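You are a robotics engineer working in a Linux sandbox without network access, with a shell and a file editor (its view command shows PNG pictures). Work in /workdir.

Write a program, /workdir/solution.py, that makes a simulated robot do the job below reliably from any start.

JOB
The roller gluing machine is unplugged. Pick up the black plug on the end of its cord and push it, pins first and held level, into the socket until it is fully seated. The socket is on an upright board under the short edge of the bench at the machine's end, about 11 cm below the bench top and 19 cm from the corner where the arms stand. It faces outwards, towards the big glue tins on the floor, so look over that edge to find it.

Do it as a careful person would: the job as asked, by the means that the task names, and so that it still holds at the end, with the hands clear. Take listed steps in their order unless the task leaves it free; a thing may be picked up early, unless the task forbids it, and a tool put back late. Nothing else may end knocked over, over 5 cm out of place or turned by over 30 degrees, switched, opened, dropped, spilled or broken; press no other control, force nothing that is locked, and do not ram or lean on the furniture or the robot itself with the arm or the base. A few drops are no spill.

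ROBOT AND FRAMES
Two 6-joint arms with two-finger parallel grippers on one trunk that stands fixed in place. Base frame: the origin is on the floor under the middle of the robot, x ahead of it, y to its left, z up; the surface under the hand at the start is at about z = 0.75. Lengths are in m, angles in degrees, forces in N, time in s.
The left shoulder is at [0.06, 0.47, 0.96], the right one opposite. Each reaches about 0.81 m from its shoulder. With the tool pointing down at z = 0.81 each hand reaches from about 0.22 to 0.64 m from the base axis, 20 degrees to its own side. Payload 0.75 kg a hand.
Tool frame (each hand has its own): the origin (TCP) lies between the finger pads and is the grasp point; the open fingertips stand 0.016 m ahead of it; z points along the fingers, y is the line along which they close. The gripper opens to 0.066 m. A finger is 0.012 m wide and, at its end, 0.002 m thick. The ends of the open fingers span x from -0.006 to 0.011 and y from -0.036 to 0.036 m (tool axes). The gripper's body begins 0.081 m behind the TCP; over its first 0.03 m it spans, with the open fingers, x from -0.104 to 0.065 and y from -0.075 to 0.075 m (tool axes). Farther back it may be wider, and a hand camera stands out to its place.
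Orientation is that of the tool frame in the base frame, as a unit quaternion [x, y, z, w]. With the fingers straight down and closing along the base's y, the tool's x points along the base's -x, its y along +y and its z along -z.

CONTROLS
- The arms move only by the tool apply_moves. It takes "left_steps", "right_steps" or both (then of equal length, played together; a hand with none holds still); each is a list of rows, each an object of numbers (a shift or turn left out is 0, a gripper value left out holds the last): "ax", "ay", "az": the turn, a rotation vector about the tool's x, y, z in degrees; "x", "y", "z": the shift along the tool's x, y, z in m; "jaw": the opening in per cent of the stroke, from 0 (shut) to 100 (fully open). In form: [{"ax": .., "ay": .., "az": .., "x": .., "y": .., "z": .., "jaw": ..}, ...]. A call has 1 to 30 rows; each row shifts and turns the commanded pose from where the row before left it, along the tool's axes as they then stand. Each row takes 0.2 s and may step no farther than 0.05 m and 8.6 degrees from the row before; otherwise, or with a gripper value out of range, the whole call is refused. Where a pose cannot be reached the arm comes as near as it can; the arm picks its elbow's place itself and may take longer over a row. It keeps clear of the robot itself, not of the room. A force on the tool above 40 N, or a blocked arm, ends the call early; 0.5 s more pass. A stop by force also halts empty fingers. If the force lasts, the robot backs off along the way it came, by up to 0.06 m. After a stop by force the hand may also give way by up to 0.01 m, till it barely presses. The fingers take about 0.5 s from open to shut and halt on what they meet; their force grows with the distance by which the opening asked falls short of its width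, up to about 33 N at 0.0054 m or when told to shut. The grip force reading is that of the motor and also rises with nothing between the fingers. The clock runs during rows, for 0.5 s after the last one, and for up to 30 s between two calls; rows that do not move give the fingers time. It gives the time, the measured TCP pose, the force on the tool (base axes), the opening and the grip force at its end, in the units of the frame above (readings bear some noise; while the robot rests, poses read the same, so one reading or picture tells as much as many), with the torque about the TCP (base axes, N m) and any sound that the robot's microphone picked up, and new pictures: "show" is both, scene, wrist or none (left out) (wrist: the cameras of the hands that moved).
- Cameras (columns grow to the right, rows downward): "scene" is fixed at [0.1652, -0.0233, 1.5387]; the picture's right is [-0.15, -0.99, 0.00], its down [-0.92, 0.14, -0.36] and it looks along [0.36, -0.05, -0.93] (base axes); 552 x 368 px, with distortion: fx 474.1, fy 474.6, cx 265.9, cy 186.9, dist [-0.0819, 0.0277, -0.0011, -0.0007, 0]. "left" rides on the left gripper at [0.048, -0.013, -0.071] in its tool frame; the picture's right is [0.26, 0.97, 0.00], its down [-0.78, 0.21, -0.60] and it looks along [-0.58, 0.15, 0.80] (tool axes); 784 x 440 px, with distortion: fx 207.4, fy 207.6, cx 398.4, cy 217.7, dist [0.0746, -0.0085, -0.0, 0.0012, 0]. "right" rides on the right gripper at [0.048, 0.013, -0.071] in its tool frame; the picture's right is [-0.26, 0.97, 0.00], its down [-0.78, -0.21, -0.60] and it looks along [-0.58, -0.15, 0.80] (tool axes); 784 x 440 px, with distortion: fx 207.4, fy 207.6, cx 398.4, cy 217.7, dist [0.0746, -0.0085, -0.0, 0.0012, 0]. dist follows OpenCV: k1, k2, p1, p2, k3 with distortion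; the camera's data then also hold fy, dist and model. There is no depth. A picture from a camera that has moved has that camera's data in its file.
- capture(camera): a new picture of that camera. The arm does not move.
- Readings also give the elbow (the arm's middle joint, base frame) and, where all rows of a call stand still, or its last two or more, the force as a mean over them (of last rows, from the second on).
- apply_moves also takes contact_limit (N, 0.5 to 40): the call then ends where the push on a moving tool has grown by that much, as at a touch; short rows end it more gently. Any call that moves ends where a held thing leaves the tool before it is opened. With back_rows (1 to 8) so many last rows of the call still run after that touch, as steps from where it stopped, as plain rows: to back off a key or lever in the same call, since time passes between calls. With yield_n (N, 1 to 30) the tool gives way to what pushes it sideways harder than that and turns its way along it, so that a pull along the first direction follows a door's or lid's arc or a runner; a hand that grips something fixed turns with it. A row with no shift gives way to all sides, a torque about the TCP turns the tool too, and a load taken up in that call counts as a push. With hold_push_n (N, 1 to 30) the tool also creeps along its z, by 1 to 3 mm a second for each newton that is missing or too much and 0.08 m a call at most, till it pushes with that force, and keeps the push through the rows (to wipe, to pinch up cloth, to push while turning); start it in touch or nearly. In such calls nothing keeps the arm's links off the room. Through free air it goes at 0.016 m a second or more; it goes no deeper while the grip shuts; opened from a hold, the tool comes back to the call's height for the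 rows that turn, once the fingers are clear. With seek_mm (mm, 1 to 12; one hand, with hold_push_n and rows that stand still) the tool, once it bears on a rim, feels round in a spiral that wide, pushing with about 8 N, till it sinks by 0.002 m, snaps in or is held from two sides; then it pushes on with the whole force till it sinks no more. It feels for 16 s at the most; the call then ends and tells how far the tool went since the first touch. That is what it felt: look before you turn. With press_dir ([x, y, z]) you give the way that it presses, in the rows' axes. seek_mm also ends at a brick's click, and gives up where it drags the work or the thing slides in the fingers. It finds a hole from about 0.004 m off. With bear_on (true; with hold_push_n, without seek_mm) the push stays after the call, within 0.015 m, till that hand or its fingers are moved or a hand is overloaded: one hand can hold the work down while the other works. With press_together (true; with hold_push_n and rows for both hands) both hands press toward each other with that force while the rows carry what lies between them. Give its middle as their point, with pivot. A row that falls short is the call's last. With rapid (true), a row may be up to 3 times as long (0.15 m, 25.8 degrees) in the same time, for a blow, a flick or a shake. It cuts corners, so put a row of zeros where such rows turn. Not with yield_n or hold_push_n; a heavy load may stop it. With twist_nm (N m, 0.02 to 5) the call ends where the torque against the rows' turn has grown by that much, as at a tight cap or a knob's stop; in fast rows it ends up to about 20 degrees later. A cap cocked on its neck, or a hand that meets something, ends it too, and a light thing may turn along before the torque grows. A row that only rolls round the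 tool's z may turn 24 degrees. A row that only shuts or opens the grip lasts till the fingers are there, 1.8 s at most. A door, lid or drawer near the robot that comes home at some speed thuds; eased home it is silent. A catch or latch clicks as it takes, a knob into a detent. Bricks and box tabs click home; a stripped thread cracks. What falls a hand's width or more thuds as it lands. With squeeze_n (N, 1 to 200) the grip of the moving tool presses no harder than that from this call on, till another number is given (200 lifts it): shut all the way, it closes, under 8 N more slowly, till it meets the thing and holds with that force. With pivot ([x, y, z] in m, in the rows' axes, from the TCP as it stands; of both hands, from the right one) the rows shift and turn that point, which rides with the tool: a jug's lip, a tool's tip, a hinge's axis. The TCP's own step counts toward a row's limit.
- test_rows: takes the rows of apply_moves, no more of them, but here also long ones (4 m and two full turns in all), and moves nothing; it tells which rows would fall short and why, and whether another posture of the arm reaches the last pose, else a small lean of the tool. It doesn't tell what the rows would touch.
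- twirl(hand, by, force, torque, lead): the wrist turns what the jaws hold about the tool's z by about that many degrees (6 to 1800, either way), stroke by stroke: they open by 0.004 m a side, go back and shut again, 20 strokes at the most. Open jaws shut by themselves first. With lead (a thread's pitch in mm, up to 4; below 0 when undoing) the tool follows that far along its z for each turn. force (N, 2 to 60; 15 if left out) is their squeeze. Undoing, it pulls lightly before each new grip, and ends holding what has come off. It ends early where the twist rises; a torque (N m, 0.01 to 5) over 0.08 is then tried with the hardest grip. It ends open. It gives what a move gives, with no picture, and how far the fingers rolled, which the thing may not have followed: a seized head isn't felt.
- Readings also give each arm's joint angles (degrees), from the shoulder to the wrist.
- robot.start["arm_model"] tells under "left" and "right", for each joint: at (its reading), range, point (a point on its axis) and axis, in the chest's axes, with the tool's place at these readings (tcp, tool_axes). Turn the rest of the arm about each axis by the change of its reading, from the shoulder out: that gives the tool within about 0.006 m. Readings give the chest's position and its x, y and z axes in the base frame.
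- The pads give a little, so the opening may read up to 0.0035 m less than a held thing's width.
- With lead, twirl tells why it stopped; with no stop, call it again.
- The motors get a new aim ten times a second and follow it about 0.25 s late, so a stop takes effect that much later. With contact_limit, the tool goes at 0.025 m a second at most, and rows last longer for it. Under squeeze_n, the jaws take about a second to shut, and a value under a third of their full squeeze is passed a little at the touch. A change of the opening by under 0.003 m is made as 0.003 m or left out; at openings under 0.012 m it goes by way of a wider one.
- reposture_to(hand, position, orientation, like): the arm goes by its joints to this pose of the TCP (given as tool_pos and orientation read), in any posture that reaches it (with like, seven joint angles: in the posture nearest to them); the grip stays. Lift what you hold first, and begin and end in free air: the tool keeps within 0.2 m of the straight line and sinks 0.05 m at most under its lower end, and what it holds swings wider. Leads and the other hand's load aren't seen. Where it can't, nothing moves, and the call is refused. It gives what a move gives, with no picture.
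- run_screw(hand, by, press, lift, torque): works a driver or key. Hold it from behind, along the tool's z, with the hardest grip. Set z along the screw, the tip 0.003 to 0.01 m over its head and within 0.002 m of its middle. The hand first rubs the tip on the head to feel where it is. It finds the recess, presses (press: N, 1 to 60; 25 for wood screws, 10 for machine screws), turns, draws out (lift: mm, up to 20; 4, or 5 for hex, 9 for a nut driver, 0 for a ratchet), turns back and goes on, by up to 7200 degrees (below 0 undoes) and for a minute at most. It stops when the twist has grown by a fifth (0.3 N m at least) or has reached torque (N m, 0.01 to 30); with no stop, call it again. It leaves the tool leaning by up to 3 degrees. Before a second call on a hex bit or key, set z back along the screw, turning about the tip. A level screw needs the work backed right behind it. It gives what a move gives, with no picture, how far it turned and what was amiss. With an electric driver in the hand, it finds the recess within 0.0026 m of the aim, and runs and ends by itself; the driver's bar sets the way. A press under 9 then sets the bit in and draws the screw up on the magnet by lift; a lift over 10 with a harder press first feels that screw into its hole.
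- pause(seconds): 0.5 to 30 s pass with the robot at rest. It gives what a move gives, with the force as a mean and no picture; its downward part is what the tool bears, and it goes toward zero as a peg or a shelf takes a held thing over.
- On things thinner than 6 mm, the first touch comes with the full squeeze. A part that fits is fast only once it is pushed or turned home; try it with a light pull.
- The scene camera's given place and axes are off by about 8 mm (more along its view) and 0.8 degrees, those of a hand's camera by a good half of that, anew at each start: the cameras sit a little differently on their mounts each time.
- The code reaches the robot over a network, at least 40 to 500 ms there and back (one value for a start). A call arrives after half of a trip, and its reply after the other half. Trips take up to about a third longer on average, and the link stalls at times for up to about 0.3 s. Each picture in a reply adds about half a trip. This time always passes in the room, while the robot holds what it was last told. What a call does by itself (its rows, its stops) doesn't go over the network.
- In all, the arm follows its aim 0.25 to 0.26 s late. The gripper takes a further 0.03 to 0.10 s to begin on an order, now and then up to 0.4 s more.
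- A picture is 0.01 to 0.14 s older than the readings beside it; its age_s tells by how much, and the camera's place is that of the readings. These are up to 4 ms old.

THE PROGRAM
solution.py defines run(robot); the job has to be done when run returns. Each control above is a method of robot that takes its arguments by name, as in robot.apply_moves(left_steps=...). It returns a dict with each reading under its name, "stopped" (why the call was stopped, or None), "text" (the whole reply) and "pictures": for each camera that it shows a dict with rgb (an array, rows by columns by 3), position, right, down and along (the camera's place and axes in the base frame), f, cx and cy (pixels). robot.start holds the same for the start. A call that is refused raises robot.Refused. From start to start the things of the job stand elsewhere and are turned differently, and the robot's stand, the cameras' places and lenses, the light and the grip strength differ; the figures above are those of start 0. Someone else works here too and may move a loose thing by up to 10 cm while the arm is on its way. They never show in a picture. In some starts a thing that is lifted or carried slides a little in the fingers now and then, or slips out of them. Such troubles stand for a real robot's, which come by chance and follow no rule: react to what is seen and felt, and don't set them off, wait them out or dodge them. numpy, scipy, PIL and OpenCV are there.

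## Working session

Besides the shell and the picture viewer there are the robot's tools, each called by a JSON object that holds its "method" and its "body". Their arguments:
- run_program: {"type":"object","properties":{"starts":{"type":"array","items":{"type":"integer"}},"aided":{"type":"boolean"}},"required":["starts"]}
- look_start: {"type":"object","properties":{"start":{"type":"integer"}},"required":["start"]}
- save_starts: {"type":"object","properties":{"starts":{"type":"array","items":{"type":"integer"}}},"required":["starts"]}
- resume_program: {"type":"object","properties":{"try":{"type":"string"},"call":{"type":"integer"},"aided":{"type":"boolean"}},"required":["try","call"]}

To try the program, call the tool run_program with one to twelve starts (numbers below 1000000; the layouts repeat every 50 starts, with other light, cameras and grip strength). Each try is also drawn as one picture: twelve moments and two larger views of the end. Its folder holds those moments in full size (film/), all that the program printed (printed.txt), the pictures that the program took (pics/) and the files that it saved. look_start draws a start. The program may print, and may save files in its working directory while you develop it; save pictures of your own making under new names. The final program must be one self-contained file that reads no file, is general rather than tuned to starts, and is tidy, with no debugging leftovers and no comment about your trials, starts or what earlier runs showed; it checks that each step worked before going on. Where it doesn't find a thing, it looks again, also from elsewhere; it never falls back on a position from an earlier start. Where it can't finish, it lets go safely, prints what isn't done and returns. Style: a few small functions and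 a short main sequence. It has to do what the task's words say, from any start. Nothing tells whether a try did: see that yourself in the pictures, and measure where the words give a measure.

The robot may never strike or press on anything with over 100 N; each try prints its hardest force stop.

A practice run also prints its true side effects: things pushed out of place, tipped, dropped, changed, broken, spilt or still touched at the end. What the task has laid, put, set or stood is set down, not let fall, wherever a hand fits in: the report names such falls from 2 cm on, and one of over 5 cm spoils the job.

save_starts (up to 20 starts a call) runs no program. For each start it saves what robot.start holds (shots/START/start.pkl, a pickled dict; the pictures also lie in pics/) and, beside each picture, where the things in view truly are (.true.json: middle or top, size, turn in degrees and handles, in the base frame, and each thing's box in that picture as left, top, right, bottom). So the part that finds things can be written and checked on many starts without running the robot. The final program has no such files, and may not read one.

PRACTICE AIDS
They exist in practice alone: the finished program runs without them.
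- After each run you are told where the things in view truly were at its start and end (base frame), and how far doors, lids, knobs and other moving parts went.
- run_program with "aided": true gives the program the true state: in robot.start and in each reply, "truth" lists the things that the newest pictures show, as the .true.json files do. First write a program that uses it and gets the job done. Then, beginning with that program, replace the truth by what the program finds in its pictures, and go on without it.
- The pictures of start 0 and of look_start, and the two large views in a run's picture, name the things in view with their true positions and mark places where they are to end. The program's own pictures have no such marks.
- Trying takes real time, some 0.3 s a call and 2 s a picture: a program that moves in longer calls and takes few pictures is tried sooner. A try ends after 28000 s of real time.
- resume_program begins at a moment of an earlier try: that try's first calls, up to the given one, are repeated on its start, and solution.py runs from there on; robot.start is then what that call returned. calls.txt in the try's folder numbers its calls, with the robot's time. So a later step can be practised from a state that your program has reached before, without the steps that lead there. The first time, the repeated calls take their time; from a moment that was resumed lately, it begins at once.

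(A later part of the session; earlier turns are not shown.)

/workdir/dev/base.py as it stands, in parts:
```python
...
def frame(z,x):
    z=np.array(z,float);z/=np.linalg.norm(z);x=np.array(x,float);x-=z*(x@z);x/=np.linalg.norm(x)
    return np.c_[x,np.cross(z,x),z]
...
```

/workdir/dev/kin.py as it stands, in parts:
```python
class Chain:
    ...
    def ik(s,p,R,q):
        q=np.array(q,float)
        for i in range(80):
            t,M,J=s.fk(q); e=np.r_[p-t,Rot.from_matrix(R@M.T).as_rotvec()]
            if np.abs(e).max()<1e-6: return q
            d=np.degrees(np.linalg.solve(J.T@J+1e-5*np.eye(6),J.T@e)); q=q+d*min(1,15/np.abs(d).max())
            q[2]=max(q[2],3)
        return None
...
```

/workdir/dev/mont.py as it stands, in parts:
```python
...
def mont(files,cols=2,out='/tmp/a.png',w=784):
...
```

```bash
cd /workdir; for f in e12 e13 geom reach2; do echo "#### $f"; cat dev/$f.py; done; cat summ.py; python summ.py
```

```text
#### e12
def run(robot):
    g=Rig(robot); L=Arm(g,'left')
    L.cmd=np.array([34.9895, 67.2511, 80.6025, 93.2849, 39.6766, 48.5458])
    p0,R0=g.pose('left')
    def rep(i):
        r=g.r;p,R=g.pose('left'); c,yaw,tilt=g.plug()
        print(i,'tool',np.round((p-p0)*1000,1),'plug',np.round((c-[0.43,0.0305,0.64])*1000,1),yaw,tilt,'F',r.get('left_mean force'),np.round(L.cmd-L.q,2),r.get('heard'),r['stopped'])
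    K=np.array([2.8,3.2,4,1.5,2,1]); mid=np.array([0,-0.75,0,0,0,0]); half=np.array([0.2,1.25,0.55,0.3,0.3,0.2])
    for i in range(3):
        y=g.pose('left')[0][1]
        q=L.ik([p0[0],y-0.0035,p0[2]],R0); s=np.sign(np.linalg.solve(L.ch.fk(q)[2],[0,-1,0,0,0,0]))
        L.jgo(q+mid+half*s,still=2,show='wrist'); rep('step')
    for f in (8,8,14,20,25,30,35):
        y=g.pose('left')[0][1]
        q=L.ik([p0[0],y-0.001,p0[2]],R0); tau=L.ch.fk(q)[2][:3].T@[0,-f,0]
        r=L.jgo(q+mid+half*s*(f<15)+tau/K,still=3,show='wrist'); rep(f)
        if r['stopped'] or r.get('heard'): break
    L.jgo(L.q+mid); L.jgo(L.cmd,jaw=100,still=3,show='wrist'); rep('open')
    p,R=g.pose('left'); L.jgo(L.ik(p+[0,0.06,0.03],R),show='wrist',step=0.01); rep('back')
    robot.pause(seconds=5); L.jgo(L.cmd,show='both'); rep('end')
    g.save()
#### e13
def run(robot):
    g=Rig(robot); L=Arm(g,'left')
    L.cmd=L.q+[-0.44,-1.19,-0.04,-0.59,0.46,-0.1]
    p,R0=g.pose('left'); p0=p-[-0.0066,0.0452,0.0186]
    def rep(i):
        r=g.r;p,R=g.pose('left'); c,yaw,tilt=g.plug()
        print(i,'tool',np.round((p-p0)*1000,1),'plug',np.round((c-[0.43,0.0305,0.64])*1000,1),yaw,tilt,'F',r.get('left_mean force'),np.round(L.cmd-L.q,2),r.get('heard'),r['stopped'])
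    K=np.array([2.8,3.2,4,1.5,2,1]); mid=np.array([0,-0.75,0,0,0,0]); half=np.array([0.2,1.25,0.55,0.3,0.3,0.2])
    p1=p0+[0,0.022,0.004]
    L.jgo(L.cmd,jaw=25,still=2); L.settle(p1,R0,verbose=False); L.jgo(L.cmd,show='wrist'); rep('at')
    for i in range(4):
        y=g.pose('left')[0][1]
        q=L.ik([p1[0],y-0.0035,p1[2]],R0); s=np.sign(np.linalg.solve(L.ch.fk(q)[2],[0,-1,0,0,0,0]))
        L.jgo(q+mid+half*s,still=2,show='wrist'); rep('step')
    for f in (8,14,14,20,25,30,35):
        y=g.pose('left')[0][1]
        q=L.ik([p1[0],y-0.0005,p1[2]],R0); tau=L.ch.fk(q)[2][:3].T@[0,-f,0]
        r=L.jgo(q+mid+half*s*(f<10)+tau/K,still=3,show='wrist'); rep(f)
        if r['stopped'] or r.get('heard'): break
    p,R=g.pose('left'); L.jgo(L.ik(p+[0,0.04,0.02],R),show='wrist',step=0.01); rep('back')
    g.save()
#### geom
exec(open('dev/base.py').read()); exec(open('dev/kin.py').read())
from scipy.spatial import cKDTree
import itertools
def frustum(a,b,n=None):
    # a,b: (x0,x1,y0,y1,z)
    a=np.array(a);b=np.array(b);P=[]
    for t in np.linspace(0,1,int(abs(a[4]-b[4])/0.004)+2):
        x0,x1,y0,y1,z=a+(b-a)*t
        X,Y=np.meshgrid(np.linspace(x0,x1,int(abs(x1-x0)/0.004)+2),np.linspace(y0,y1,int(abs(y1-y0)/0.004)+2))
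        P.append(np.c_[X.ravel(),Y.ravel(),np.full(X.size,z)])
    return np.vstack(P)
def box(x0,x1,y0,y1,z0,z1): return frustum((x0,x1,y0,y1,z0),(x0,x1,y0,y1,z1))
def hand(h,w):
    parts={}
    for s in (1,-1):
        parts[f'f{s}']=np.vstack([frustum((-0.004,0.009,s*w,s*(w+0.002),0.016),(-0.027,0.031,s*(w+0.005),s*(w+0.028),-0.07)),box(-0.018,0.018,s*(w+0.005),s*(w+0.028),-0.07,-0.095)])
    parts['rail']=box(-0.022,0.022,-0.075,0.075,-0.081,-0.12)
    parts['motor']=box(-0.025,0.025,-0.025,0.025,-0.12,-0.22)
    c=-0.013 if h=='left' else 0.013
    parts['cube']=np.vstack([box(0.04,0.065,c-0.012,c+0.012,-0.067,-0.092),box(0.02,0.05,c-0.004,c+0.004,-0.085,-0.10)])
    parts['housing']=np.vstack([box(-0.104,-0.05,-0.025,0.025,-0.095,-0.15),box(-0.06,-0.02,-0.018,0.018,-0.11,-0.15)])
    return np.vstack(list(parts.values())),np.concatenate([[k]*len(v) for k,v in parts.items()])
def clear(L,pl,Rl,R,pr,Rr,skip=0.0):
    a=L[0]@Rl.T+pl; b=R[0]@Rr.T+pr
    ka=L[0][:,2]<-skip; kb=R[0][:,2]<-skip
    d,i=cKDTree(b[kb]).query(a[ka]); j=d.argmin()
    return round(d[j]*1000),L[1][ka][j],R[1][kb][i[j]]
if __name__=='__main__':
    R=hand('right',0.018)
    for e,az in ((30,43),(40,43),(47,43),(30,20),(45,20),(55,20)):
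      for cam in (1,-1):
        E,A=np.radians([e,az]); d=np.array([np.cos(E)*np.sin(A),np.sin(E),-np.cos(E)*np.cos(A)])
        Rl=frame(d,[0,cam,0]); corner=np.array([0.009 if cam>0 else -0.004,0,0.016])
        h=np.array([np.sin(A),0,-np.cos(A)])
        pl=np.array([0,-0.022,0])+0.004*h-Rl@corner
        L=hand('left',0.012); out=[]
        for lam in (0,20,40):
          for side in (1,-1):
            l=np.radians(lam); Rr=frame([0,-np.sin(l),-np.cos(l)],[0,side,0]); pr=np.array([0,0.004,-0.004])-Rr@[0.0025,0,0.016]
            out.append('%2d %s/%s'%clear(L,pl,Rl,R,pr,Rr,0.02))
        print('B',e,az,'cam below' if cam>0 else 'cam up   ',' | '.join(f'{o:18s}' for o in out))
    for grip,yy,w in (('boot',-0.029,0.004),('body',-0.009,0.018)):
     R=hand('right',w)
     for b in (45,55,70):
      for cam in (1,-1):
        B=np.radians(b); d=np.array([0,-np.sin(B),-np.cos(B)]); Rl=frame(d,[0,0,cam]); pl=np.array([0,0.006,-0.001])-Rl@[0.0025,0,0.016]
        L=hand('left',0.028); out=[]
        for lam in (-30,-15,0):
          for side in (1,-1):
            l=np.radians(lam); Rr=frame([0,-np.sin(l),-np.cos(l)],[0,side,0]); pr=np.array([0,yy,-0.006])-Rr@[0.0025,0,0.016]
            out.append('%2d %s/%s'%clear(L,pl,Rl,R,pr,Rr,0.02))
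        print('A',grip,b,'cam below' if cam>0 else 'cam up   ',' | '.join(f'{o:18s}' for o in out))
#### reach2
exec(open('dev/base.py').read()); exec(open('dev/kin.py').read())
import json
d=pickle.load(open('shots/0/start.pkl','rb')); ch=Chain(d,'left')
for x,y in ((0.48,-0.002),(0.43,-0.052),(0.53,0.048),(0.48,-0.052),(0.53,-0.002),(0.53,-0.052)):
  for name,dy,dz in (('deep',0.024,0.003),('shallow',0.028,0.009)):
    out=[]
    for yaw in (0,5,10,15,20,30):
        best=(99,0)
        for b in (40,45,50,55,60):
            R=rot([0,0,yaw])@frame([0,-np.cos(np.radians(b)),-np.sin(np.radians(b))],[0,0,1])
            tip=np.array([x,y+0.011+dy,0.64+dz])
            q=ch.ik(tip-R@[0.0025,0,0.016],R,[30,60,70,90,30,40])
            if q is not None: best=min(best,(q[1],b))
        out.append('%5.1f@%d'%best)
    print(x,y,name,*out)
print('right lean range on the table (flush)')
rc=Chain(d,'right')
for s in range(30):
    th={}
    for c in ['scene','left','right']:
        for t in json.load(open(f'shots/{s}/pics/000_{c}.true.json'))['things']: th[t['name']]=t
    p=th['roller gluing machine plug']; P=rot([0,0,p['yaw']])@rot([p['tilt'],0,0]); body=p['centre']+P@[0,0,0.0095]
    o=''
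    for lam in range(-45,60,15):
        l=np.radians(lam); R=P@frame([0,-np.sin(l),-np.cos(l)],[0,1,0]); w=body-0.21*R[:,2]
        D=np.linalg.norm(w-[0.06,-0.47,0.96]); r=np.hypot(w[0]-0.06,w[1]+0.47)
        j2=90-11.3-np.degrees(np.arccos(min(1,D/0.606))-np.arctan2(0.96-w[2],r))
        o+=' %3d%s'%(D*1000,'*' if D>0.595 or j2>69 else ('v' if abs(lam-p['tilt'])>60 else ' '))
    print('%2d yaw %4d tilt %2d'%(s,p['yaw']%360,p['tilt']),th['socket']['centre'][:2] if 'socket' in th else '',o)
import pickle, json, numpy as np, cv2
for s in range(30):
    d=pickle.load(open(f'shots/{s}/start.pkl','rb'))
    th={}
    for c in ['scene','left','right']:
        for t in json.load(open(f'shots/{s}/pics/000_{c}.true.json'))['things']: th[t['name']]=t
    p=th['roller gluing machine plug']; k=th.get('socket',{})
    print(s,'plug',p['centre'],p['size'],p['yaw'],p['tilt'],p['foot_top_z'],'| sock',k.get('centre'),k.get('yaw'),k.get('tilt'),'| L',d['left_tool_pos'],'R',d['right_tool_pos'], np.round(d['pictures']['scene']['position'],3))
ims=[cv2.imread(f'shots/{s}/pics/000_scene.png') for s in range(30)]
for j in range(3):
    rows=[np.hstack([cv2.resize(i,(552,368)) for i in ims[j*9+r*3:j*9+r*3+3]]) for r in range(3)]
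    cv2.imwrite(f'/tmp/sc{j}.png',np.vstack(rows))
0 plug [0.467, -0.085, 0.77] [0.036, 0.04, 0.043] -4.0 21 [0.743, 0.797] | sock [0.53, -0.002, 0.64] -180.0 90 | L [0.3418, 0.0934, 1.0131] R [0.3615, -0.2092, 1.0539] [ 0.165 -0.023  1.539]
1 plug [0.493, -0.085, 0.771] [0.036, 0.04, 0.043] -123.0 4 [0.749, 0.794] | sock [0.48, -0.002, 0.64] -180.0 90 | L [0.2764, 0.0899, 1.0637] R [0.357, -0.2189, 1.0409] [ 0.448 -0.154  1.588]
2 plug [0.475, -0.037, 0.771] [0.036, 0.04, 0.043] 89.0 0 [0.75, 0.793] | sock [0.43, 0.048, 0.64] -180.0 90 | L [0.2746, 0.0944, 1.0554] R [0.3918, -0.1458, 0.9785] [ 0.236 -0.023  1.573]
3 plug [0.443, -0.06, 0.766] [0.036, 0.04, 0.043] -55.0 45 [0.737, 0.795] | sock [0.48, -0.002, 0.64] -180.0 90 | L [0.3426, 0.0899, 0.9884] R [0.3221, -0.148, 1.0266] [ 0.365 -0.078  1.572]
4 plug [0.511, -0.056, 0.771] [0.036, 0.04, 0.043] -125.0 1 [0.75, 0.793] | sock [0.48, 0.048, 0.64] -180.0 90 | L [0.3334, 0.121, 1.0506] R [0.3292, -0.1293, 1.0009] [0.488 0.11  1.574]
5 plug [0.492, -0.132, 0.771] [0.036, 0.04, 0.043] 168.0 0 [0.75, 0.793] | sock [0.48, -0.002, 0.64] -180.0 90 | L [0.3443, 0.0841, 1.0047] R [0.4187, -0.2747, 1.0087] [ 0.568 -0.054  1.557]
6 plug [0.482, -0.089, 0.771] [0.036, 0.04, 0.043] 101.0 0 [0.75, 0.793] | sock [0.48, -0.002, 0.64] -180.0 90 | L [0.402, 0.1146, 0.9691] R [0.37, -0.1949, 1.0082] [0.588 0.025 1.534]
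7 plug [0.447, -0.17, 0.771] [0.036, 0.04, 0.043] 151.0 5 [0.748, 0.795] | sock [0.43, -0.002, 0.64] -180.0 90 | L [0.344, 0.0832, 0.9734] R [0.4672, -0.3793, 1.0108] [ 0.143 -0.019  1.61 ]
8 plug [0.396, -0.041, 0.766] [0.036, 0.04, 0.043] -54.0 45 [0.737, 0.795] | sock [0.48, -0.002, 0.64] -180.0 90 | L [0.3432, 0.0886, 0.989] R [0.3125, -0.1685, 1.0625] [0.067 0.002 1.54 ]
9 plug [0.523, -0.135, 0.771] [0.036, 0.04, 0.043] -85.0 6 [0.748, 0.795] | sock [0.53, -0.052, 0.64] -180.0 90 | L [0.3421, 0.0924, 0.9951] R [0.353, -0.2244, 1.0607] [0.647 0.011 1.533]
10 plug [0.326, -0.178, 0.769] [0.036, 0.04, 0.043] 14.0 27 [0.741, 0.798] | sock [0.43, -0.052, 0.64] -180.0 90 | L [0.2847, 0.0587, 1.0574] R [0.3805, -0.314, 1.0573] [ 1.000e-03 -1.360e-01  1.576e+00]
11 plug [0.457, -0.192, 0.77] [0.036, 0.04, 0.043] 68.0 25 [0.742, 0.798] | sock [0.43, -0.052, 0.64] -180.0 90 | L [0.3525, 0.0261, 0.9615] R [0.3926, -0.3606, 0.9844] [ 0.18  -0.22   1.604]
12 plug [0.452, -0.167, 0.771] [0.036, 0.04, 0.043] 116.0 14 [0.745, 0.797] | sock [0.43, -0.002, 0.64] -180.0 90 | L [0.2855, 0.0531, 1.061] R [0.4459, -0.3502, 1.0381] [ 0.184 -0.016  1.607]
13 plug [0.396, -0.082, 0.771] [0.036, 0.04, 0.043] -163.0 1 [0.75, 0.793] | sock [0.48, 0.048, 0.64] -180.0 90 | L [0.3256, 0.1405, 1.0119] R [0.3331, -0.1197, 1.0081] [0.478 0.064 1.558]
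14 plug [0.483, -0.047, 0.771] [0.036, 0.04, 0.043] 91.0 0 [0.75, 0.793] | sock [0.48, -0.002, 0.64] -180.0 90 | L [0.3836, 0.1666, 0.9803] R [0.3594, -0.2128, 0.9811] [ 0.144 -0.078  1.526]
15 plug [0.377, -0.032, 0.769] [0.036, 0.04, 0.043] 8.0 27 [0.741, 0.798] | sock [0.48, -0.002, 0.64] -180.0 90 | L [0.3216, 0.1483, 1.0162] R [0.3139, -0.1641, 1.0581] [ 0.156 -0.087  1.562]
16 plug [0.519, -0.174, 0.771] [0.036, 0.04, 0.043] 170.0 3 [0.749, 0.794] | sock [0.53, -0.002, 0.64] -180.0 90 | L [0.3373, 0.1083, 0.9926] R [0.4013, -0.2568, 1.0353] [ 0.179 -0.048  1.554]
17 plug [0.393, -0.076, 0.771] [0.036, 0.04, 0.043] -167.0 5 [0.748, 0.795] | sock [0.43, -0.002, 0.64] -180.0 90 | L [0.3314, 0.1255, 1.0514] R [0.3263, -0.1377, 0.9941] [0.095 0.153 1.53 ]
18 plug [0.445, 0.02, 0.771] [0.036, 0.04, 0.043] 49.0 1 [0.75, 0.793] | sock [0.48, 0.048, 0.64] -180.0 90 | L [0.3707, 0.1928, 0.9768] R [0.2721, -0.1008, 1.0705] [0.554 0.058 1.547]
19 plug [0.42, -0.109, 0.771] [0.036, 0.04, 0.043] -99.0 4 [0.749, 0.794] | sock [0.48, -0.002, 0.64] -180.0 90 | L [0.3461, 0.0757, 1.0181] R [0.3758, -0.1835, 1.0069] [ 0.19 -0.03  1.56]
20 plug [0.31, -0.077, 0.769] [0.036, 0.04, 0.043] -84.0 30 [0.74, 0.798] | sock [0.43, -0.002, 0.64] -180.0 90 | L [0.3394, 0.0977, 0.9709] R [0.4399, -0.2886, 0.9894] [-0.04   0.111  1.932]
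21 plug [0.469, -0.149, 0.771] [0.036, 0.04, 0.043] 87.0 4 [0.749, 0.794] | sock [0.48, -0.052, 0.64] -180.0 90 | L [0.2878, 0.0379, 1.0714] R [0.371, -0.3006, 1.0609] [ 0.656 -0.404  1.866]
22 plug [0.427, -0.121, 0.769] [0.036, 0.04, 0.043] 57.0 27 [0.741, 0.798] | sock [0.48, -0.002, 0.64] -180.0 90 | L [0.3422, 0.0862, 0.968] R [0.3835, -0.2562, 1.0518] [0.39  0.026 1.573]
23 plug [0.505, -0.136, 0.769] [0.036, 0.04, 0.043] 46.0 28 [0.741, 0.798] | sock [0.48, -0.002, 0.64] -180.0 90 | L [0.3979, 0.1282, 0.967] R [0.4174, -0.2625, 1.024] [ 0.628 -0.039  1.547]
24 plug [0.39, -0.097, 0.771] [0.036, 0.04, 0.043] 95.0 2 [0.749, 0.794] | sock [0.48, -0.002, 0.64] -180.0 90 | L [0.3456, 0.0781, 0.9644] R [0.3798, -0.1751, 0.9798] [ 0.129 -0.222  1.535]
25 plug [0.415, -0.074, 0.771] [0.036, 0.04, 0.043] 102.0 0 [0.75, 0.793] | sock [0.43, -0.002, 0.64] -180.0 90 | L [0.3931, 0.1417, 0.9764] R [0.3745, -0.1849, 1.0203] [ 0.165 -0.219  1.53 ]
26 plug [0.494, -0.135, 0.771] [0.036, 0.04, 0.043] -157.0 7 [0.748, 0.795] | sock [0.48, 0.048, 0.64] -180.0 90 | L [0.3242, 0.1416, 1.0228] R [0.4445, -0.2755, 0.9847] [ 0.238 -0.131  1.587]
27 plug [0.378, -0.165, 0.77] [0.036, 0.04, 0.043] 64.0 27 [0.741, 0.798] | sock [0.48, -0.052, 0.64] -180.0 90 | L [0.3469, 0.0708, 0.9871] R [0.3576, -0.2164, 1.0165] [ 0.359 -0.022  1.58 ]
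28 plug [0.326, -0.056, 0.769] [0.036, 0.04, 0.043] 26.0 29 [0.74, 0.798] | sock [0.43, 0.048, 0.64] -180.0 90 | L [0.3158, 0.1612, 1.0545] R [0.3374, -0.1068, 1.0007] [ 0.076 -0.094  1.552]
29 plug [0.557, -0.243, 0.771] [0.036, 0.04, 0.043] 115.0 9 [0.747, 0.796] | sock [0.53, -0.052, 0.64] -180.0 90 | L [0.2816, 0.0701, 1.061] R [0.4046, -0.3738, 1.0012] [ 0.606 -0.171  1.647]
```

View /tmp/sc0.png

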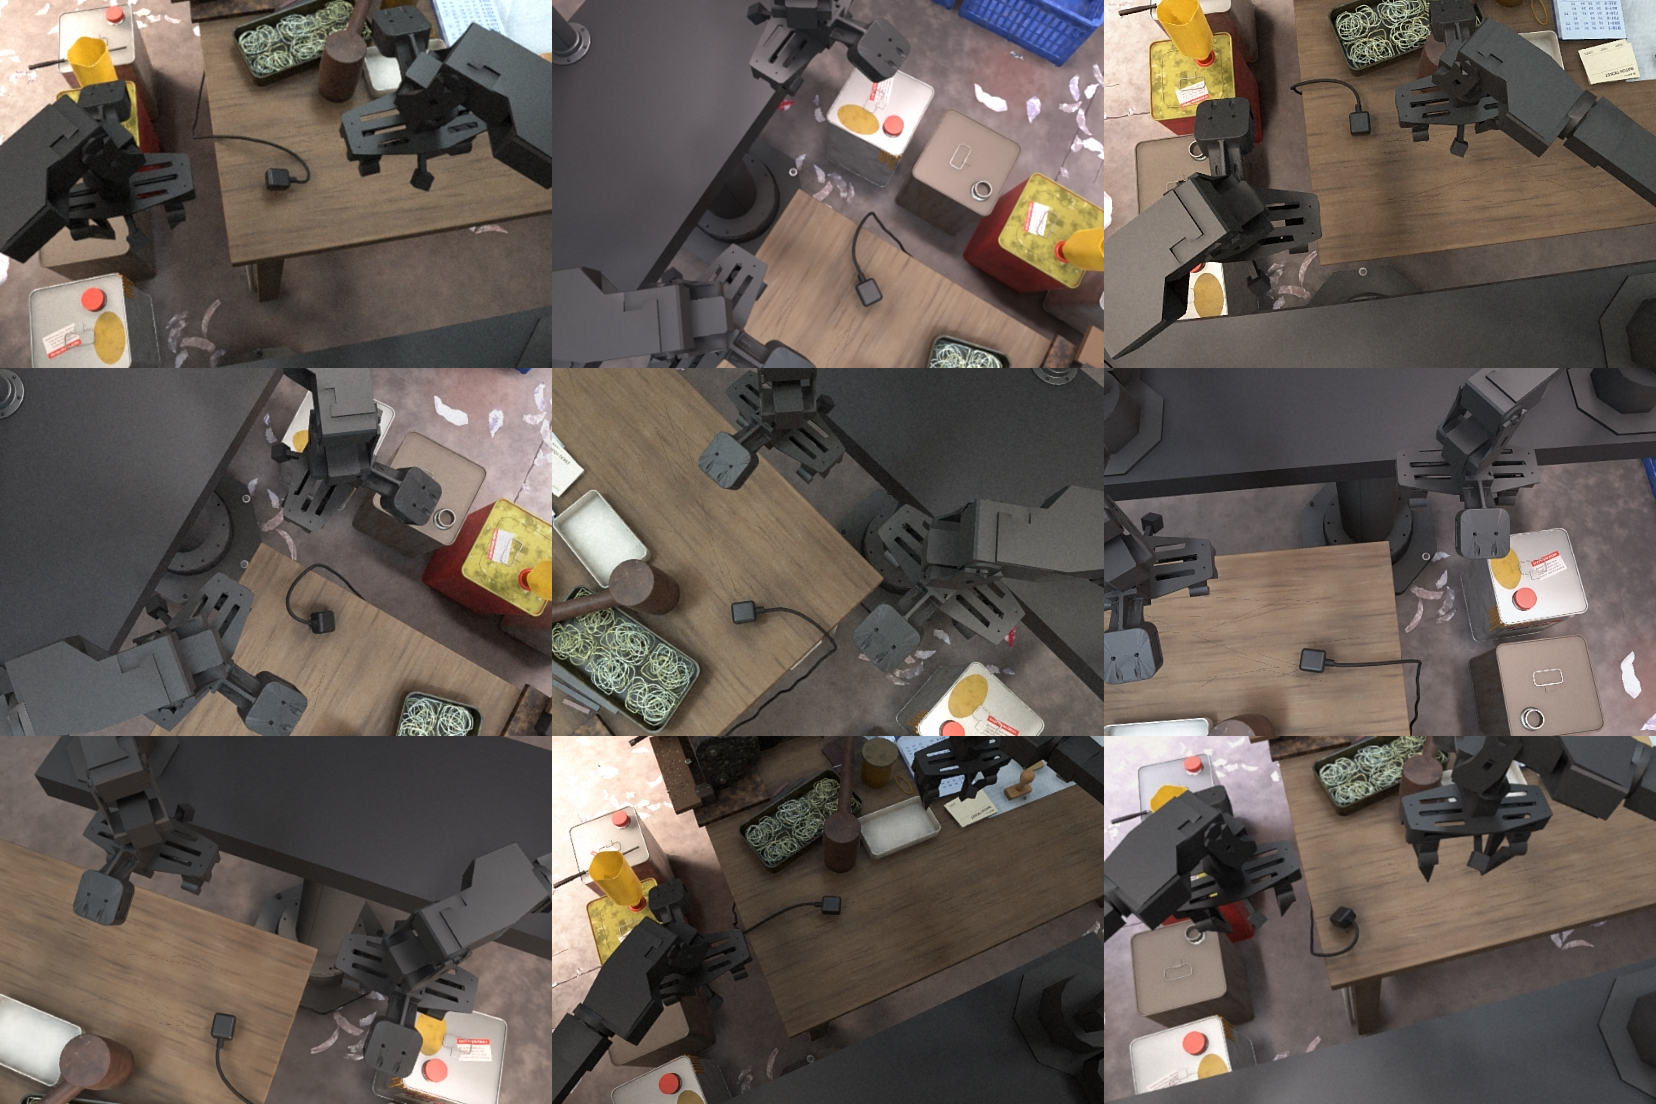

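```bash
cd /workdir; cat dev/mont.py dev/crop.py dev/zoom.py; for f in e8 e9 e11; do echo "#### $f"; cat dev/$f.py; done; ls runs/008_start18/pics | head -50
```

```text
import sys,cv2,numpy as np,glob
def mont(files,cols=2,out='/tmp/a.png',w=784):
    I=[]
    for f in files:
        i=cv2.imread(f) if isinstance(f,str) else f
        i=cv2.resize(i,(w,int(i.shape[0]*w/i.shape[1])),interpolation=cv2.INTER_CUBIC)
        if isinstance(f,str): cv2.putText(i,'/'.join(f.split('/')[-3::2]),(5,15),0,0.5,(0,255,255),1)
        I.append(i)
    h=max(i.shape[0] for i in I)
    I=[np.pad(i,((0,h-i.shape[0]),(0,0),(0,0))) for i in I]
    while len(I)%cols: I.append(np.zeros_like(I[0]))
    cv2.imwrite(out,np.vstack([np.hstack(I[k:k+cols]) for k in range(0,len(I),cols)]))
if __name__=='__main__':
    mont(sys.argv[3:],int(sys.argv[1]),w=int(sys.argv[2]))
import sys,cv2,numpy as np
sys.path.insert(0,'dev'); from mont import mont
cols,x,y,w,h,W=map(int,sys.argv[1:7]); I=[]
for f in sys.argv[7:]:
    i=cv2.imread(f)[max(0,y-h):y+h,max(0,x-w):x+w]; i=cv2.resize(i,(W,int(W*i.shape[0]/i.shape[1])),interpolation=cv2.INTER_CUBIC)
    cv2.putText(i,'/'.join(f.split('/')[-3::2]),(5,15),0,0.45,(0,255,255),1); I.append(i)
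mont(I,cols,w=W)
import sys,cv2,numpy as np
sys.path.insert(0,'dev'); from mont import mont
def zoom(im,x0,y0,x1,y1,k,grid=20,gamma=0.7):
    im=cv2.resize(im[y0:y1,x0:x1],None,fx=k,fy=k,interpolation=cv2.INTER_CUBIC); im=(255*(im/255)**gamma).astype('u1')
    if grid:
        for x in range(-(-x0//grid)*grid,x1,grid):
            X=int((x-x0+0.5)*k); cv2.line(im,(X,0),(X,8),(0,255,0),1); cv2.putText(im,str(x),(X-12,20),0,0.4,(0,255,0),1)
        for y in range(-(-y0//grid)*grid,y1,grid):
            Y=int((y-y0+0.5)*k); cv2.line(im,(0,Y),(8,Y),(0,255,0),1); cv2.putText(im,str(y),(10,Y+4),0,0.4,(0,255,0),1)
    return im
if __name__=='__main__':
    cols,x0,y0,x1,y1,k=map(int,sys.argv[1:7])
    mont([zoom(cv2.imread(f),x0,y0,x1,y1,k) for f in sys.argv[7:]],cols,w=(x1-x0)*k)
#### e8
def run(robot):
    g=Rig(robot); L=Arm(g,'left')
    L.cmd=np.array([27.638548804562028,64.89947375415636,79.09454479807702,81.90886486176905,38.91565325361724,54.10878598435507])
    p0,R0=g.pose('left'); pc,Rc,_=L.ch.fk(L.cmd); q0=L.q
    def rep(i):
        r=g.r;p,R=g.pose('left'); c,yaw,tilt=g.plug()
        print(i,'tool',np.round((p-p0)*1000,1),'plug',np.round((c-[0.48,0.0805,0.64])*1000,1),yaw,tilt,'off',np.round(L.cmd-L.q,2),'F',r.get('left_mean force'),[l for l in r['text'].split('\n') if 'sound' in l or 'click' in l or 'hear' in l])
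    pc=pc+[0.002,0,-0.001]
    for i in range(5):
        pc=pc+[0,-0.003,0]
        r=L.jgo(L.ik(pc,Rc),still=2,show='wrist' if i>2 else 'none'); rep(i)
    L.jgo(L.cmd,jaw=100,still=4,show='wrist'); rep('open')
    pc=pc+[0,0.035,0]
    L.jgo(L.ik(pc,Rc),still=10,show='wrist',step=0.01); rep('back')
    L.jgo(L.cmd,jaw=15,still=10,show='wrist'); rep('shut')
    for i in range(14):
        pc=pc+[0,-0.003,0]
        r=L.jgo(L.ik(pc,Rc),still=2,show='wrist'); rep(i)
        if r['stopped']: break
    pc=pc+[0,0.04,0]
    L.jgo(L.ik(pc,Rc),still=10,show='wrist',step=0.01); rep('back')
    g.save()
#### e9
def run(robot):
    g=Rig(robot); L=Arm(g,'left')
    p0=np.array([0.4923,0.1007,0.658]); R0=Rot.from_quat([0.679,-0.616,0.293,0.271]).as_matrix()
    L.cmd=L.q+[-0.39,-1.87,0.5,0.03,0.17,-0.44]
    def rep(i):
        r=g.r;p,R=g.pose('left'); c,yaw,tilt=g.plug()
        print(i,'tool',np.round((p-p0)*1000,1),'plug',np.round((c-[0.48,0.0805,0.64])*1000,1),yaw,tilt,'F',r.get('left_mean force'),r['left_force'],r['stopped'],[l for l in r['text'].split('\n') if not l.startswith(('left_','right_','chest','time','left joints'))])
    L.settle(p0+[0.0017,0.018,0.006],R0,verbose=False); L.jgo(L.cmd,jaw=30,still=2,show='wrist'); rep('at')
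    d=[float(v) for v in g.pose('left')[1].T@[0,-1,0]]
    for f in (10,15,20,25,30):
        g.rows('left',[{}]*15,hold_push_n=f,press_dir=d,show='wrist'); rep(f)
    g.rows('left',rows_to(*g.pose('left'),g.pose('left')[0]+[0,0.03,0.0],R0),show='wrist'); rep('back')
    g.save()
#### e11
def run(robot):
    g=Rig(robot); L=Arm(g,'left'); Rr=Arm(g,'right')
    Rr.jgo(Rr.ik([0.33,-0.45,1.0],g.pose('right')[1]))
    c,yaw,tilt=g.plug(); P=plugR(yaw,tilt); sock=np.array(g.truth['socket']['centre'])
    b=np.radians(42); G=frame([0,np.sin(b),-np.cos(b)],[0,-np.cos(b),-np.sin(b)])
    R=P@G; at=c+P@[0,-0.004,0.0125]-0.002*R[:,2]
    q=L.ik(at-0.05*R[:,2]+[0,0,0.02],R,[50,30,80,0,20,0]); print(q); L.jgo(q,show='wrist')
    L.jgo(L.ik(at,R),step=0.015); L.settle(at,R,tag='at',n=3,verbose=False); L.jgo(L.cmd,show='both')
    L.jgo(L.cmd,jaw=0,still=3,show='wrist'); print('shut',g.plug(),g.r['left_width'])
    L.jgo(L.ik(at+[0,0,0.05],R),show='wrist'); print('lift',g.plug(),g.r['left_width'])
    c,yaw,tilt=g.plug(); p,M=g.pose('left'); off=M.T@(c-p); print('off',off)
    S=plugR(0,-90); R=S@plugR(yaw,tilt).T@M
    goal=lambda gap: sock+[0,0.011+0.0215+gap,0]
    qs=L.ik(goal(0.10)+[0,0,0.10]-R@off,R,[26,60,80,90,49,41]); print(qs)
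    L.jgo(L.ik(at+[0.0,0.12,0.07],P@G)); L.jgo(qs,show='both'); print(g.plug())
    L.jgo(L.ik(goal(0.04)-R@off,R),show='wrist'); print(g.plug())
    for i in range(3):
        c,yaw,tilt=g.plug()
        p=g.pose('left')[0]+goal(0.004)-c
        R=S@plugR(yaw,-tilt).T@g.pose('left')[1]
        L.settle(p,R,tag='al',verbose=False); L.jgo(L.cmd,show='wrist'); c,yaw,tilt=g.plug()
        print('plug',c-goal(0),yaw,tilt,g.truth['roller gluing machine plug']['foot_top_z'],L.q)
    print('cmd',[round(float(v),4) for v in L.cmd])
    g.save()
000_left.json
000_left.png
000_right.json
000_right.png
000_scene.json
000_scene.png
002_left.json
002_left.png
011_left.json
011_left.png
012_left.json
012_left.png
014_left.json
014_left.png
016_left.json
016_left.png
024_left.json
024_left.png
027_left.json
027_left.png
035_left.json
035_left.png
```

```bash
cd /workdir; cat > dev/reach3.py <<'E'
exec(open('dev/base.py').read()); exec(open('dev/kin.py').read())
d=pickle.load(open('shots/0/start.pkl','rb')); ch=Chain(d,'left')
print(ch.range.T); print(ch.point); print(ch.tcp, ch.at)
for x,y in ((0.43,0.048),(0.48,-0.002),(0.48,-0.052),(0.53,-0.002),(0.53,-0.052)):
  for name,dy,dz in (('boot',0.011+0.012+0.012,0.027),('push',0.011+0.024,0.004),('pushhi',0.011+0.024,0.012)):
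    print(x,y,name)
    for A in (0,15,30,43):
        out=[]
        for e in (25,30,35,40,45,50,55,60):
            E,a=np.radians([e,A]); dd=[np.cos(E)*np.sin(a),-np.cos(E)*np.cos(a),-np.sin(E)]
            R=frame(dd,[0,0,1]); tip=np.array([x,y+dy,0.64+dz])
            q=ch.ik(tip-R@[0.0025,0,0.016],R,[30,60,70,90,30,40])
            out.append('   --    ' if q is None else '%4.1f/%3d '%(q[1],q[4]))
        print('   A',A,*out)
E
python dev/reach3.py
```

```text
[[-175. -104.    2. -175. -105. -175.]
 [ 175.   70.  178.  175.  126.  175.]]
[[0.0599 0.47   0.9118]
 [0.0599 0.47   0.9599]
 [0.1636 0.3316 1.2122]
 [0.2834 0.1714 1.2125]
 [0.3433 0.0913 1.2127]
 [0.3426 0.0925 1.1079]]
[0.3419 0.0935 1.0129] [53.21 23.21 66.69 -0.02 90.84 53.16]
0.43 0.048 boot
   A 0 65.3/ 56  62.7/ 51  60.3/ 46  58.3/ 41  56.6/ 36  55.3/ 33  54.4/ 30  53.8/ 29 
   A 15 62.7/ 54  60.0/ 47  57.6/ 41  55.6/ 35  53.9/ 29  52.7/ 23  51.9/ 20  51.6/ 19 
   A 30 61.5/ 55  58.7/ 47  56.2/ 40  54.1/ 32  52.4/ 24  51.2/ 17  50.5/ 11  50.2/  9 
   A 43 61.2/ 56  58.4/ 48  55.9/ 40  53.7/ 32  52.0/ 23  50.8/ 15  50.1/  6  49.8/ -1 
0.43 0.048 push
   A 0 69.3/ 56  66.7/ 51  64.3/ 46  62.2/ 41  60.4/ 36  59.0/ 32  58.0/ 30  57.4/ 28 
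   A 15 66.9/ 54  64.1/ 48  61.7/ 42  59.6/ 35  57.8/ 29  56.5/ 24  55.6/ 20  55.2/ 18 
   A 30 65.8/ 56  63.0/ 49  60.4/ 41  58.2/ 34  56.5/ 26  55.1/ 18  54.3/ 12  53.9/  8 
   A 43 65.5/ 57  62.7/ 49  60.1/ 42  57.9/ 34  56.1/ 25  54.7/ 17  53.9/  8  53.6/  0 
0.43 0.048 pushhi
   A 0 67.9/ 56  65.3/ 51  62.9/ 46  60.8/ 41  59.1/ 36  57.7/ 33  56.7/ 30  56.1/ 29 
   A 15 65.4/ 54  62.7/ 48  60.3/ 42  58.2/ 35  56.5/ 29  55.2/ 24  54.3/ 20  53.9/ 18 
   A 30 64.3/ 55  61.5/ 48  59.0/ 41  56.8/ 33  55.1/ 26  53.8/ 18  52.9/ 11  52.6/  8 
   A 43 64.0/ 56  61.2/ 49  58.6/ 41  56.4/ 33  54.7/ 25  53.4/ 16  52.5/  8  52.3/  0 
0.48 -0.002 boot
   A 0 72.1/ 52  69.8/ 48  67.8/ 44  66.2/ 41  65.0/ 38  64.2/ 37  63.9/ 37  64.1/ 39 
   A 15 67.6/ 45  65.4/ 40  63.5/ 34  62.0/ 29  61.0/ 25  60.4/ 23  60.3/ 24  60.7/ 27 
   A 30 65.4/ 43  63.1/ 36  61.2/ 29  59.8/ 22  58.7/ 15  58.2/ 11  58.2/ 12  58.8/ 18 
   A 43 64.8/ 42  62.5/ 35  60.6/ 27  59.1/ 19  58.1/ 11  57.6/  3  57.6/  5  58.2/ 14 
0.48 -0.002 push
   A 0 76.1/ 52  73.7/ 48  71.6/ 44  70.0/ 40  68.7/ 38  67.8/ 36  67.4/ 36  67.5/ 38 
   A 15 71.7/ 46  69.3/ 40  67.4/ 34  65.8/ 29  64.6/ 25  64.0/ 23  63.8/ 23  64.1/ 26 
   A 30 69.5/ 44  67.1/ 37  65.1/ 30  63.6/ 23  62.5/ 16  61.8/ 11  61.8/ 11  62.2/ 16 
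   A 43 68.9/ 43  66.5/ 36  64.5/ 29  62.9/ 21  61.8/ 13  61.2/  4  61.2/  3  61.7/ 12 
0.48 -0.002 pushhi
   A 0 74.7/ 52  72.3/ 48  70.3/ 44  68.6/ 40  67.4/ 38  66.5/ 36  66.2/ 36  66.3/ 38 
   A 15 70.3/ 46  68.0/ 40  66.0/ 34  64.5/ 29  63.3/ 25  62.7/ 23  62.5/ 23  62.9/ 26 
   A 30 68.0/ 43  65.7/ 36  63.8/ 29  62.2/ 22  61.2/ 16  60.6/ 11  60.5/ 11  61.0/ 17 
   A 43 67.4/ 43  65.1/ 36  63.1/ 28  61.6/ 20  60.5/ 12  60.0/  4  59.9/  4  60.5/ 13 
0.48 -0.052 boot
   A 0 76.0/ 48  73.9/ 44  72.1/ 41  70.9/ 39  70.1/ 38  69.8/ 38  70.1/ 40  71.2/ 44 
   A 15 70.8/ 40  68.8/ 34  67.2/ 29  66.0/ 25  65.3/ 23  65.2/ 23  65.7/ 26  66.8/ 32 
   A 30 68.4/ 36  66.3/ 29  64.7/ 22  63.6/ 15  63.0/ 10  62.9/ 10  63.5/ 16  64.7/ 24 
   A 43 67.9/ 35  65.9/ 28  64.3/ 20  63.1/ 12  62.5/  4  62.5/ -4  63.0/ 13  64.3/ 22 
0.48 -0.052 push
   A 0 80.3/ 48  78.0/ 44  76.1/ 41  74.7/ 39  73.9/ 37  73.5/ 38  73.8/ 39  74.9/ 43 
   A 15 74.8/ 40  72.7/ 35  71.0/ 29  69.8/ 25  69.0/ 23  68.8/ 23  69.2/ 26  70.3/ 31 
   A 30 72.4/ 37  70.3/ 30  68.6/ 23  67.4/ 16  66.6/ 10  66.5/  9  66.9/ 15  68.1/ 22 
   A 43 71.9/ 36  69.8/ 29  68.1/ 21  66.9/ 14  66.2/  5  66.0/ -3  66.5/ 11  67.7/ 20 
0.48 -0.052 pushhi
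   A 0 78.7/ 48  76.5/ 44  74.7/ 41  73.4/ 39  72.5/ 38  72.2/ 38  72.5/ 40  73.6/ 43 
   A 15 73.4/ 40  71.3/ 34  69.7/ 29  68.4/ 25  67.7/ 23  67.5/ 23  68.0/ 26  69.1/ 31 
   A 30 71.0/ 36  68.9/ 30  67.2/ 23  66.0/ 16  65.4/ 10  65.2/  9  65.7/ 15  66.9/ 23 
   A 43 70.5/ 36  68.4/ 29  66.8/ 21  65.6/ 13  64.9/  5  64.8/ -3  65.3/ 12  66.5/ 21 
0.53 -0.002 boot
   A 0 79.2/ 53  76.9/ 50  75.1/ 47  73.7/ 46  72.8/ 45  72.4/ 45  72.6/ 46  73.6/ 49 
   A 15 72.4/ 43  70.4/ 38  68.7/ 34  67.5/ 31  66.8/ 29  66.6/ 29  67.0/ 32  68.1/ 36 
   A 30 69.0/ 37  67.0/ 31  65.3/ 25  64.2/ 19  63.5/ 15  63.4/ 15  63.9/ 19  65.1/ 26 
   A 43 67.8/ 36  65.8/ 28  64.2/ 21  63.0/ 13  62.4/  5  62.3/  5  62.8/ 13  64.1/ 22 
0.53 -0.002 push
   A 0 83.8/ 53  81.3/ 50  79.3/ 47  77.7/ 45  76.7/ 44  76.3/ 44  76.5/ 46  77.5/ 49 
   A 15 76.5/ 43  74.3/ 38  72.6/ 34  71.3/ 30  70.5/ 29  70.2/ 29  70.5/ 31  71.6/ 35 
   A 30 73.0/ 38  70.9/ 31  69.2/ 25  67.9/ 19  67.2/ 15  67.0/ 15  67.4/ 18  68.6/ 25 
   A 43 71.8/ 36  69.7/ 29  68.0/ 22  66.8/ 14  66.1/  6  65.9/  4  66.3/ 11  67.5/ 20 
0.53 -0.002 pushhi
   A 0 82.1/ 53  79.7/ 50  77.8/ 47  76.3/ 45  75.3/ 44  74.9/ 44  75.1/ 46  76.1/ 49 
   A 15 75.0/ 43  72.9/ 38  71.2/ 34  69.9/ 31  69.2/ 29  68.9/ 29  69.3/ 31  70.3/ 35 
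   A 30 71.6/ 38  69.5/ 31  67.8/ 25  66.6/ 19  65.9/ 15  65.7/ 15  66.2/ 19  67.3/ 25 
   A 43 70.4/ 36  68.3/ 29  66.7/ 21  65.5/ 14  64.8/  6  64.6/  4  65.1/ 12  66.3/ 21 
0.53 -0.052 boot
   A 0 85.6/ 50  83.4/ 48  81.9/ 47  81.0/ 46  81.0/ 47  82.1/ 50  85.9/ 56     --    
   A 15 76.5/ 38  74.7/ 33  73.4/ 30  72.6/ 28  72.4/ 29  73.0/ 31  74.5/ 37  77.4/ 44 
   A 30 72.6/ 30  70.9/ 24  69.6/ 18  68.8/ 14  68.7/ 13  69.2/ 18  70.5/ 25  73.0/ 34 
   A 43 71.6/ 28  69.8/ 21  68.5/ 13  67.8/  5  67.6/  2  68.1/ 11  69.5/ 21  71.8/ 31 
0.53 -0.052 push
   A 0 91.6/ 51  88.9/ 48  87.1/ 47  86.1/ 47  86.2/ 48  88.2/ 51     --        --    
   A 15 80.8/ 38  78.9/ 33  77.4/ 30  76.6/ 28  76.3/ 28  76.9/ 31  78.5/ 36  81.8/ 44 
   A 30 76.7/ 31  74.9/ 25  73.5/ 19  72.6/ 14  72.4/ 13  72.9/ 17  74.2/ 24  76.8/ 33 
   A 43 75.6/ 29  73.8/ 22  72.4/ 14  71.6/  6  71.3/  2  71.8/ 10  73.1/ 20  75.6/ 30 
0.53 -0.052 pushhi
   A 0 89.3/ 51  86.8/ 48  85.1/ 47  84.2/ 46  84.3/ 47  85.8/ 50     --        --    
   A 15 79.3/ 38  77.4/ 33  76.0/ 30  75.1/ 28  74.9/ 28  75.5/ 31  77.0/ 36  80.2/ 44 
   A 30 75.3/ 31  73.4/ 24  72.1/ 18  71.3/ 14  71.1/ 13  71.6/ 17  72.9/ 24  75.4/ 34 
   A 43 74.2/ 29  72.4/ 22  71.0/ 14  70.2/  6  70.0/  2  70.5/ 11  71.8/ 20  74.2/ 30 
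```

```bash
cd /workdir; ls runs/015_start17/pics runs/007_start5/pics runs/006_start0/pics runs/004_start9/pics| grep -v json; python dev/mont.py 2 784 runs/008_start18/pics/0{02,11,14,16,24,27}_left.png
```

```text
runs/004_start9/pics:
000_left.png
000_right.png
000_scene.png
002_right.png
005_right.png
005_scene.png
007_right.png
009_right.png
010_right.png
010_scene.png
011_right.png
011_scene.png
014_right.png
014_scene.png
016_right.png
016_scene.png
017_right.png
017_scene.png
018_right.png
018_scene.png
020_right.png
020_scene.png

runs/006_start0/pics:
000_left.png
000_right.png
000_scene.png
001_left.png
002_left.png
004_left.png
034_left.png

runs/007_start5/pics:
000_left.png
000_right.png
000_scene.png
003_right.png
007_right.png
008_right.png
010_right.png
010_scene.png
013_right.png
016_right.png
017_right.png
017_scene.png
020_right.png
021_left.png

runs/015_start17/pics:
000_left.png
000_right.png
000_scene.png
002_left.png
009_left.png
009_scene.png
010_left.png
011_left.png
014_left.png
014_scene.png
015_left.png
018_left.png
021_left.png
022_left.png
```

View /tmp/a.png

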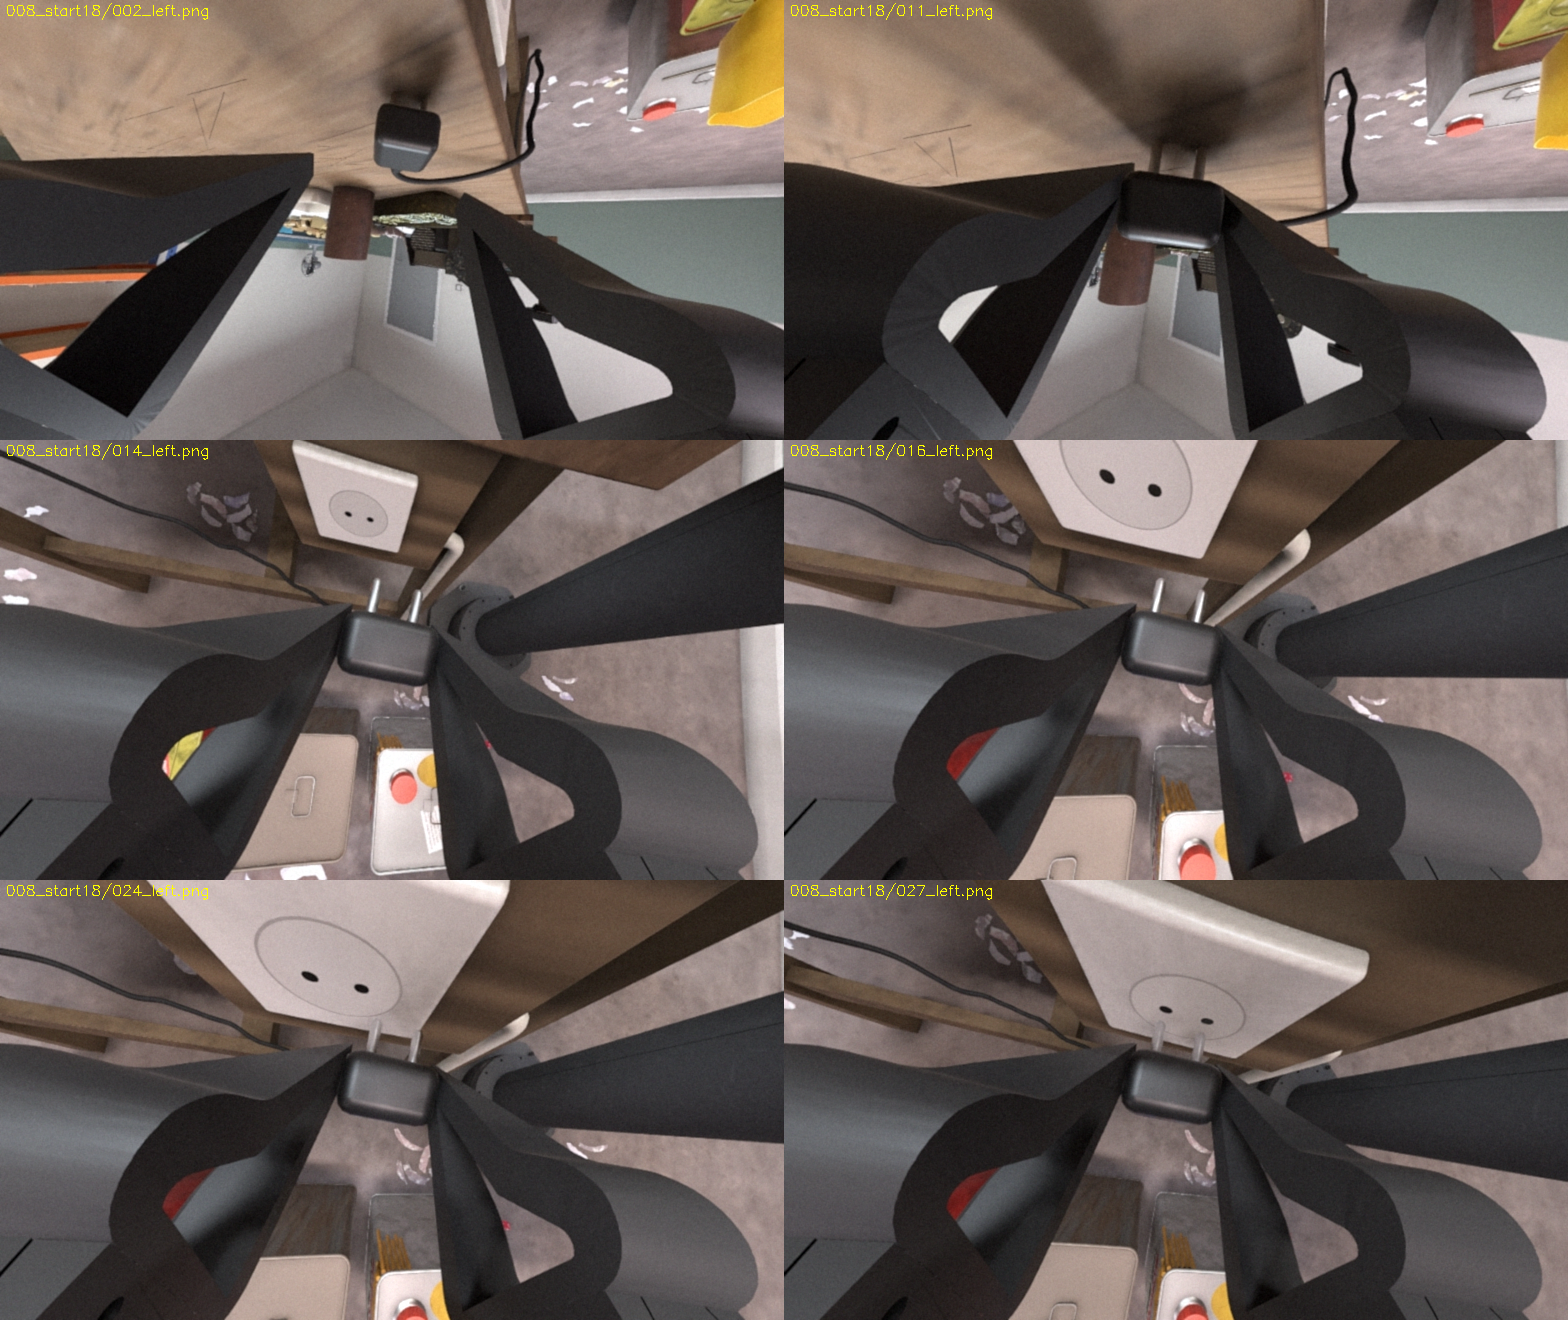

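```bash
cd /workdir; cat > /tmp/f.py <<'E'
import cv2,numpy as np,sys
sys.path.insert(0,'dev'); from mont import mont
I=[]
for f in ['007_start5/pics/003','007_start7/pics/003','007_start13/pics/003','007_start16/pics/003','007_start17/pics/003','004_start0/pics/005']:
    try: im=cv2.imread(f'runs/{f}_right.png')[40:260,260:540].astype('f4')
    except Exception as e: print(f,e); continue
    s=cv2.GaussianBlur(im,(0,0),0.8)
    L=np.log(s.mean(2)+12); W=np.log((s[...,2]+12)/(s[...,0]+12))
    g=lambda a,lo,hi: cv2.cvtColor(np.clip((a-lo)/(hi-lo)*255,0,255).astype('u1'),cv2.COLOR_GRAY2BGR)
    I+=[im.astype('u1'),g(L,3,5.5),g(W,-0.2,0.6)]
mont(I,6,w=320)
E
python /tmp/f.py; ls runs/007_start7/pics runs/004_start0/pics | grep right.png
```

```text
007_start17/pics/003 'NoneType' object is not subscriptable
000_right.png
002_right.png
005_right.png
007_right.png
009_right.png
011_right.png
012_right.png
014_right.png
016_right.png
017_right.png
018_right.png
020_right.png
000_right.png
003_right.png
007_right.png
008_right.png
010_right.png
013_right.png
016_right.png
017_right.png
020_right.png[ WARN:0@0.058] global loadsave.cpp:275 findDecoder imread_('runs/007_start17/pics/003_right.png'): can't open/read file: check file path/integrity
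```

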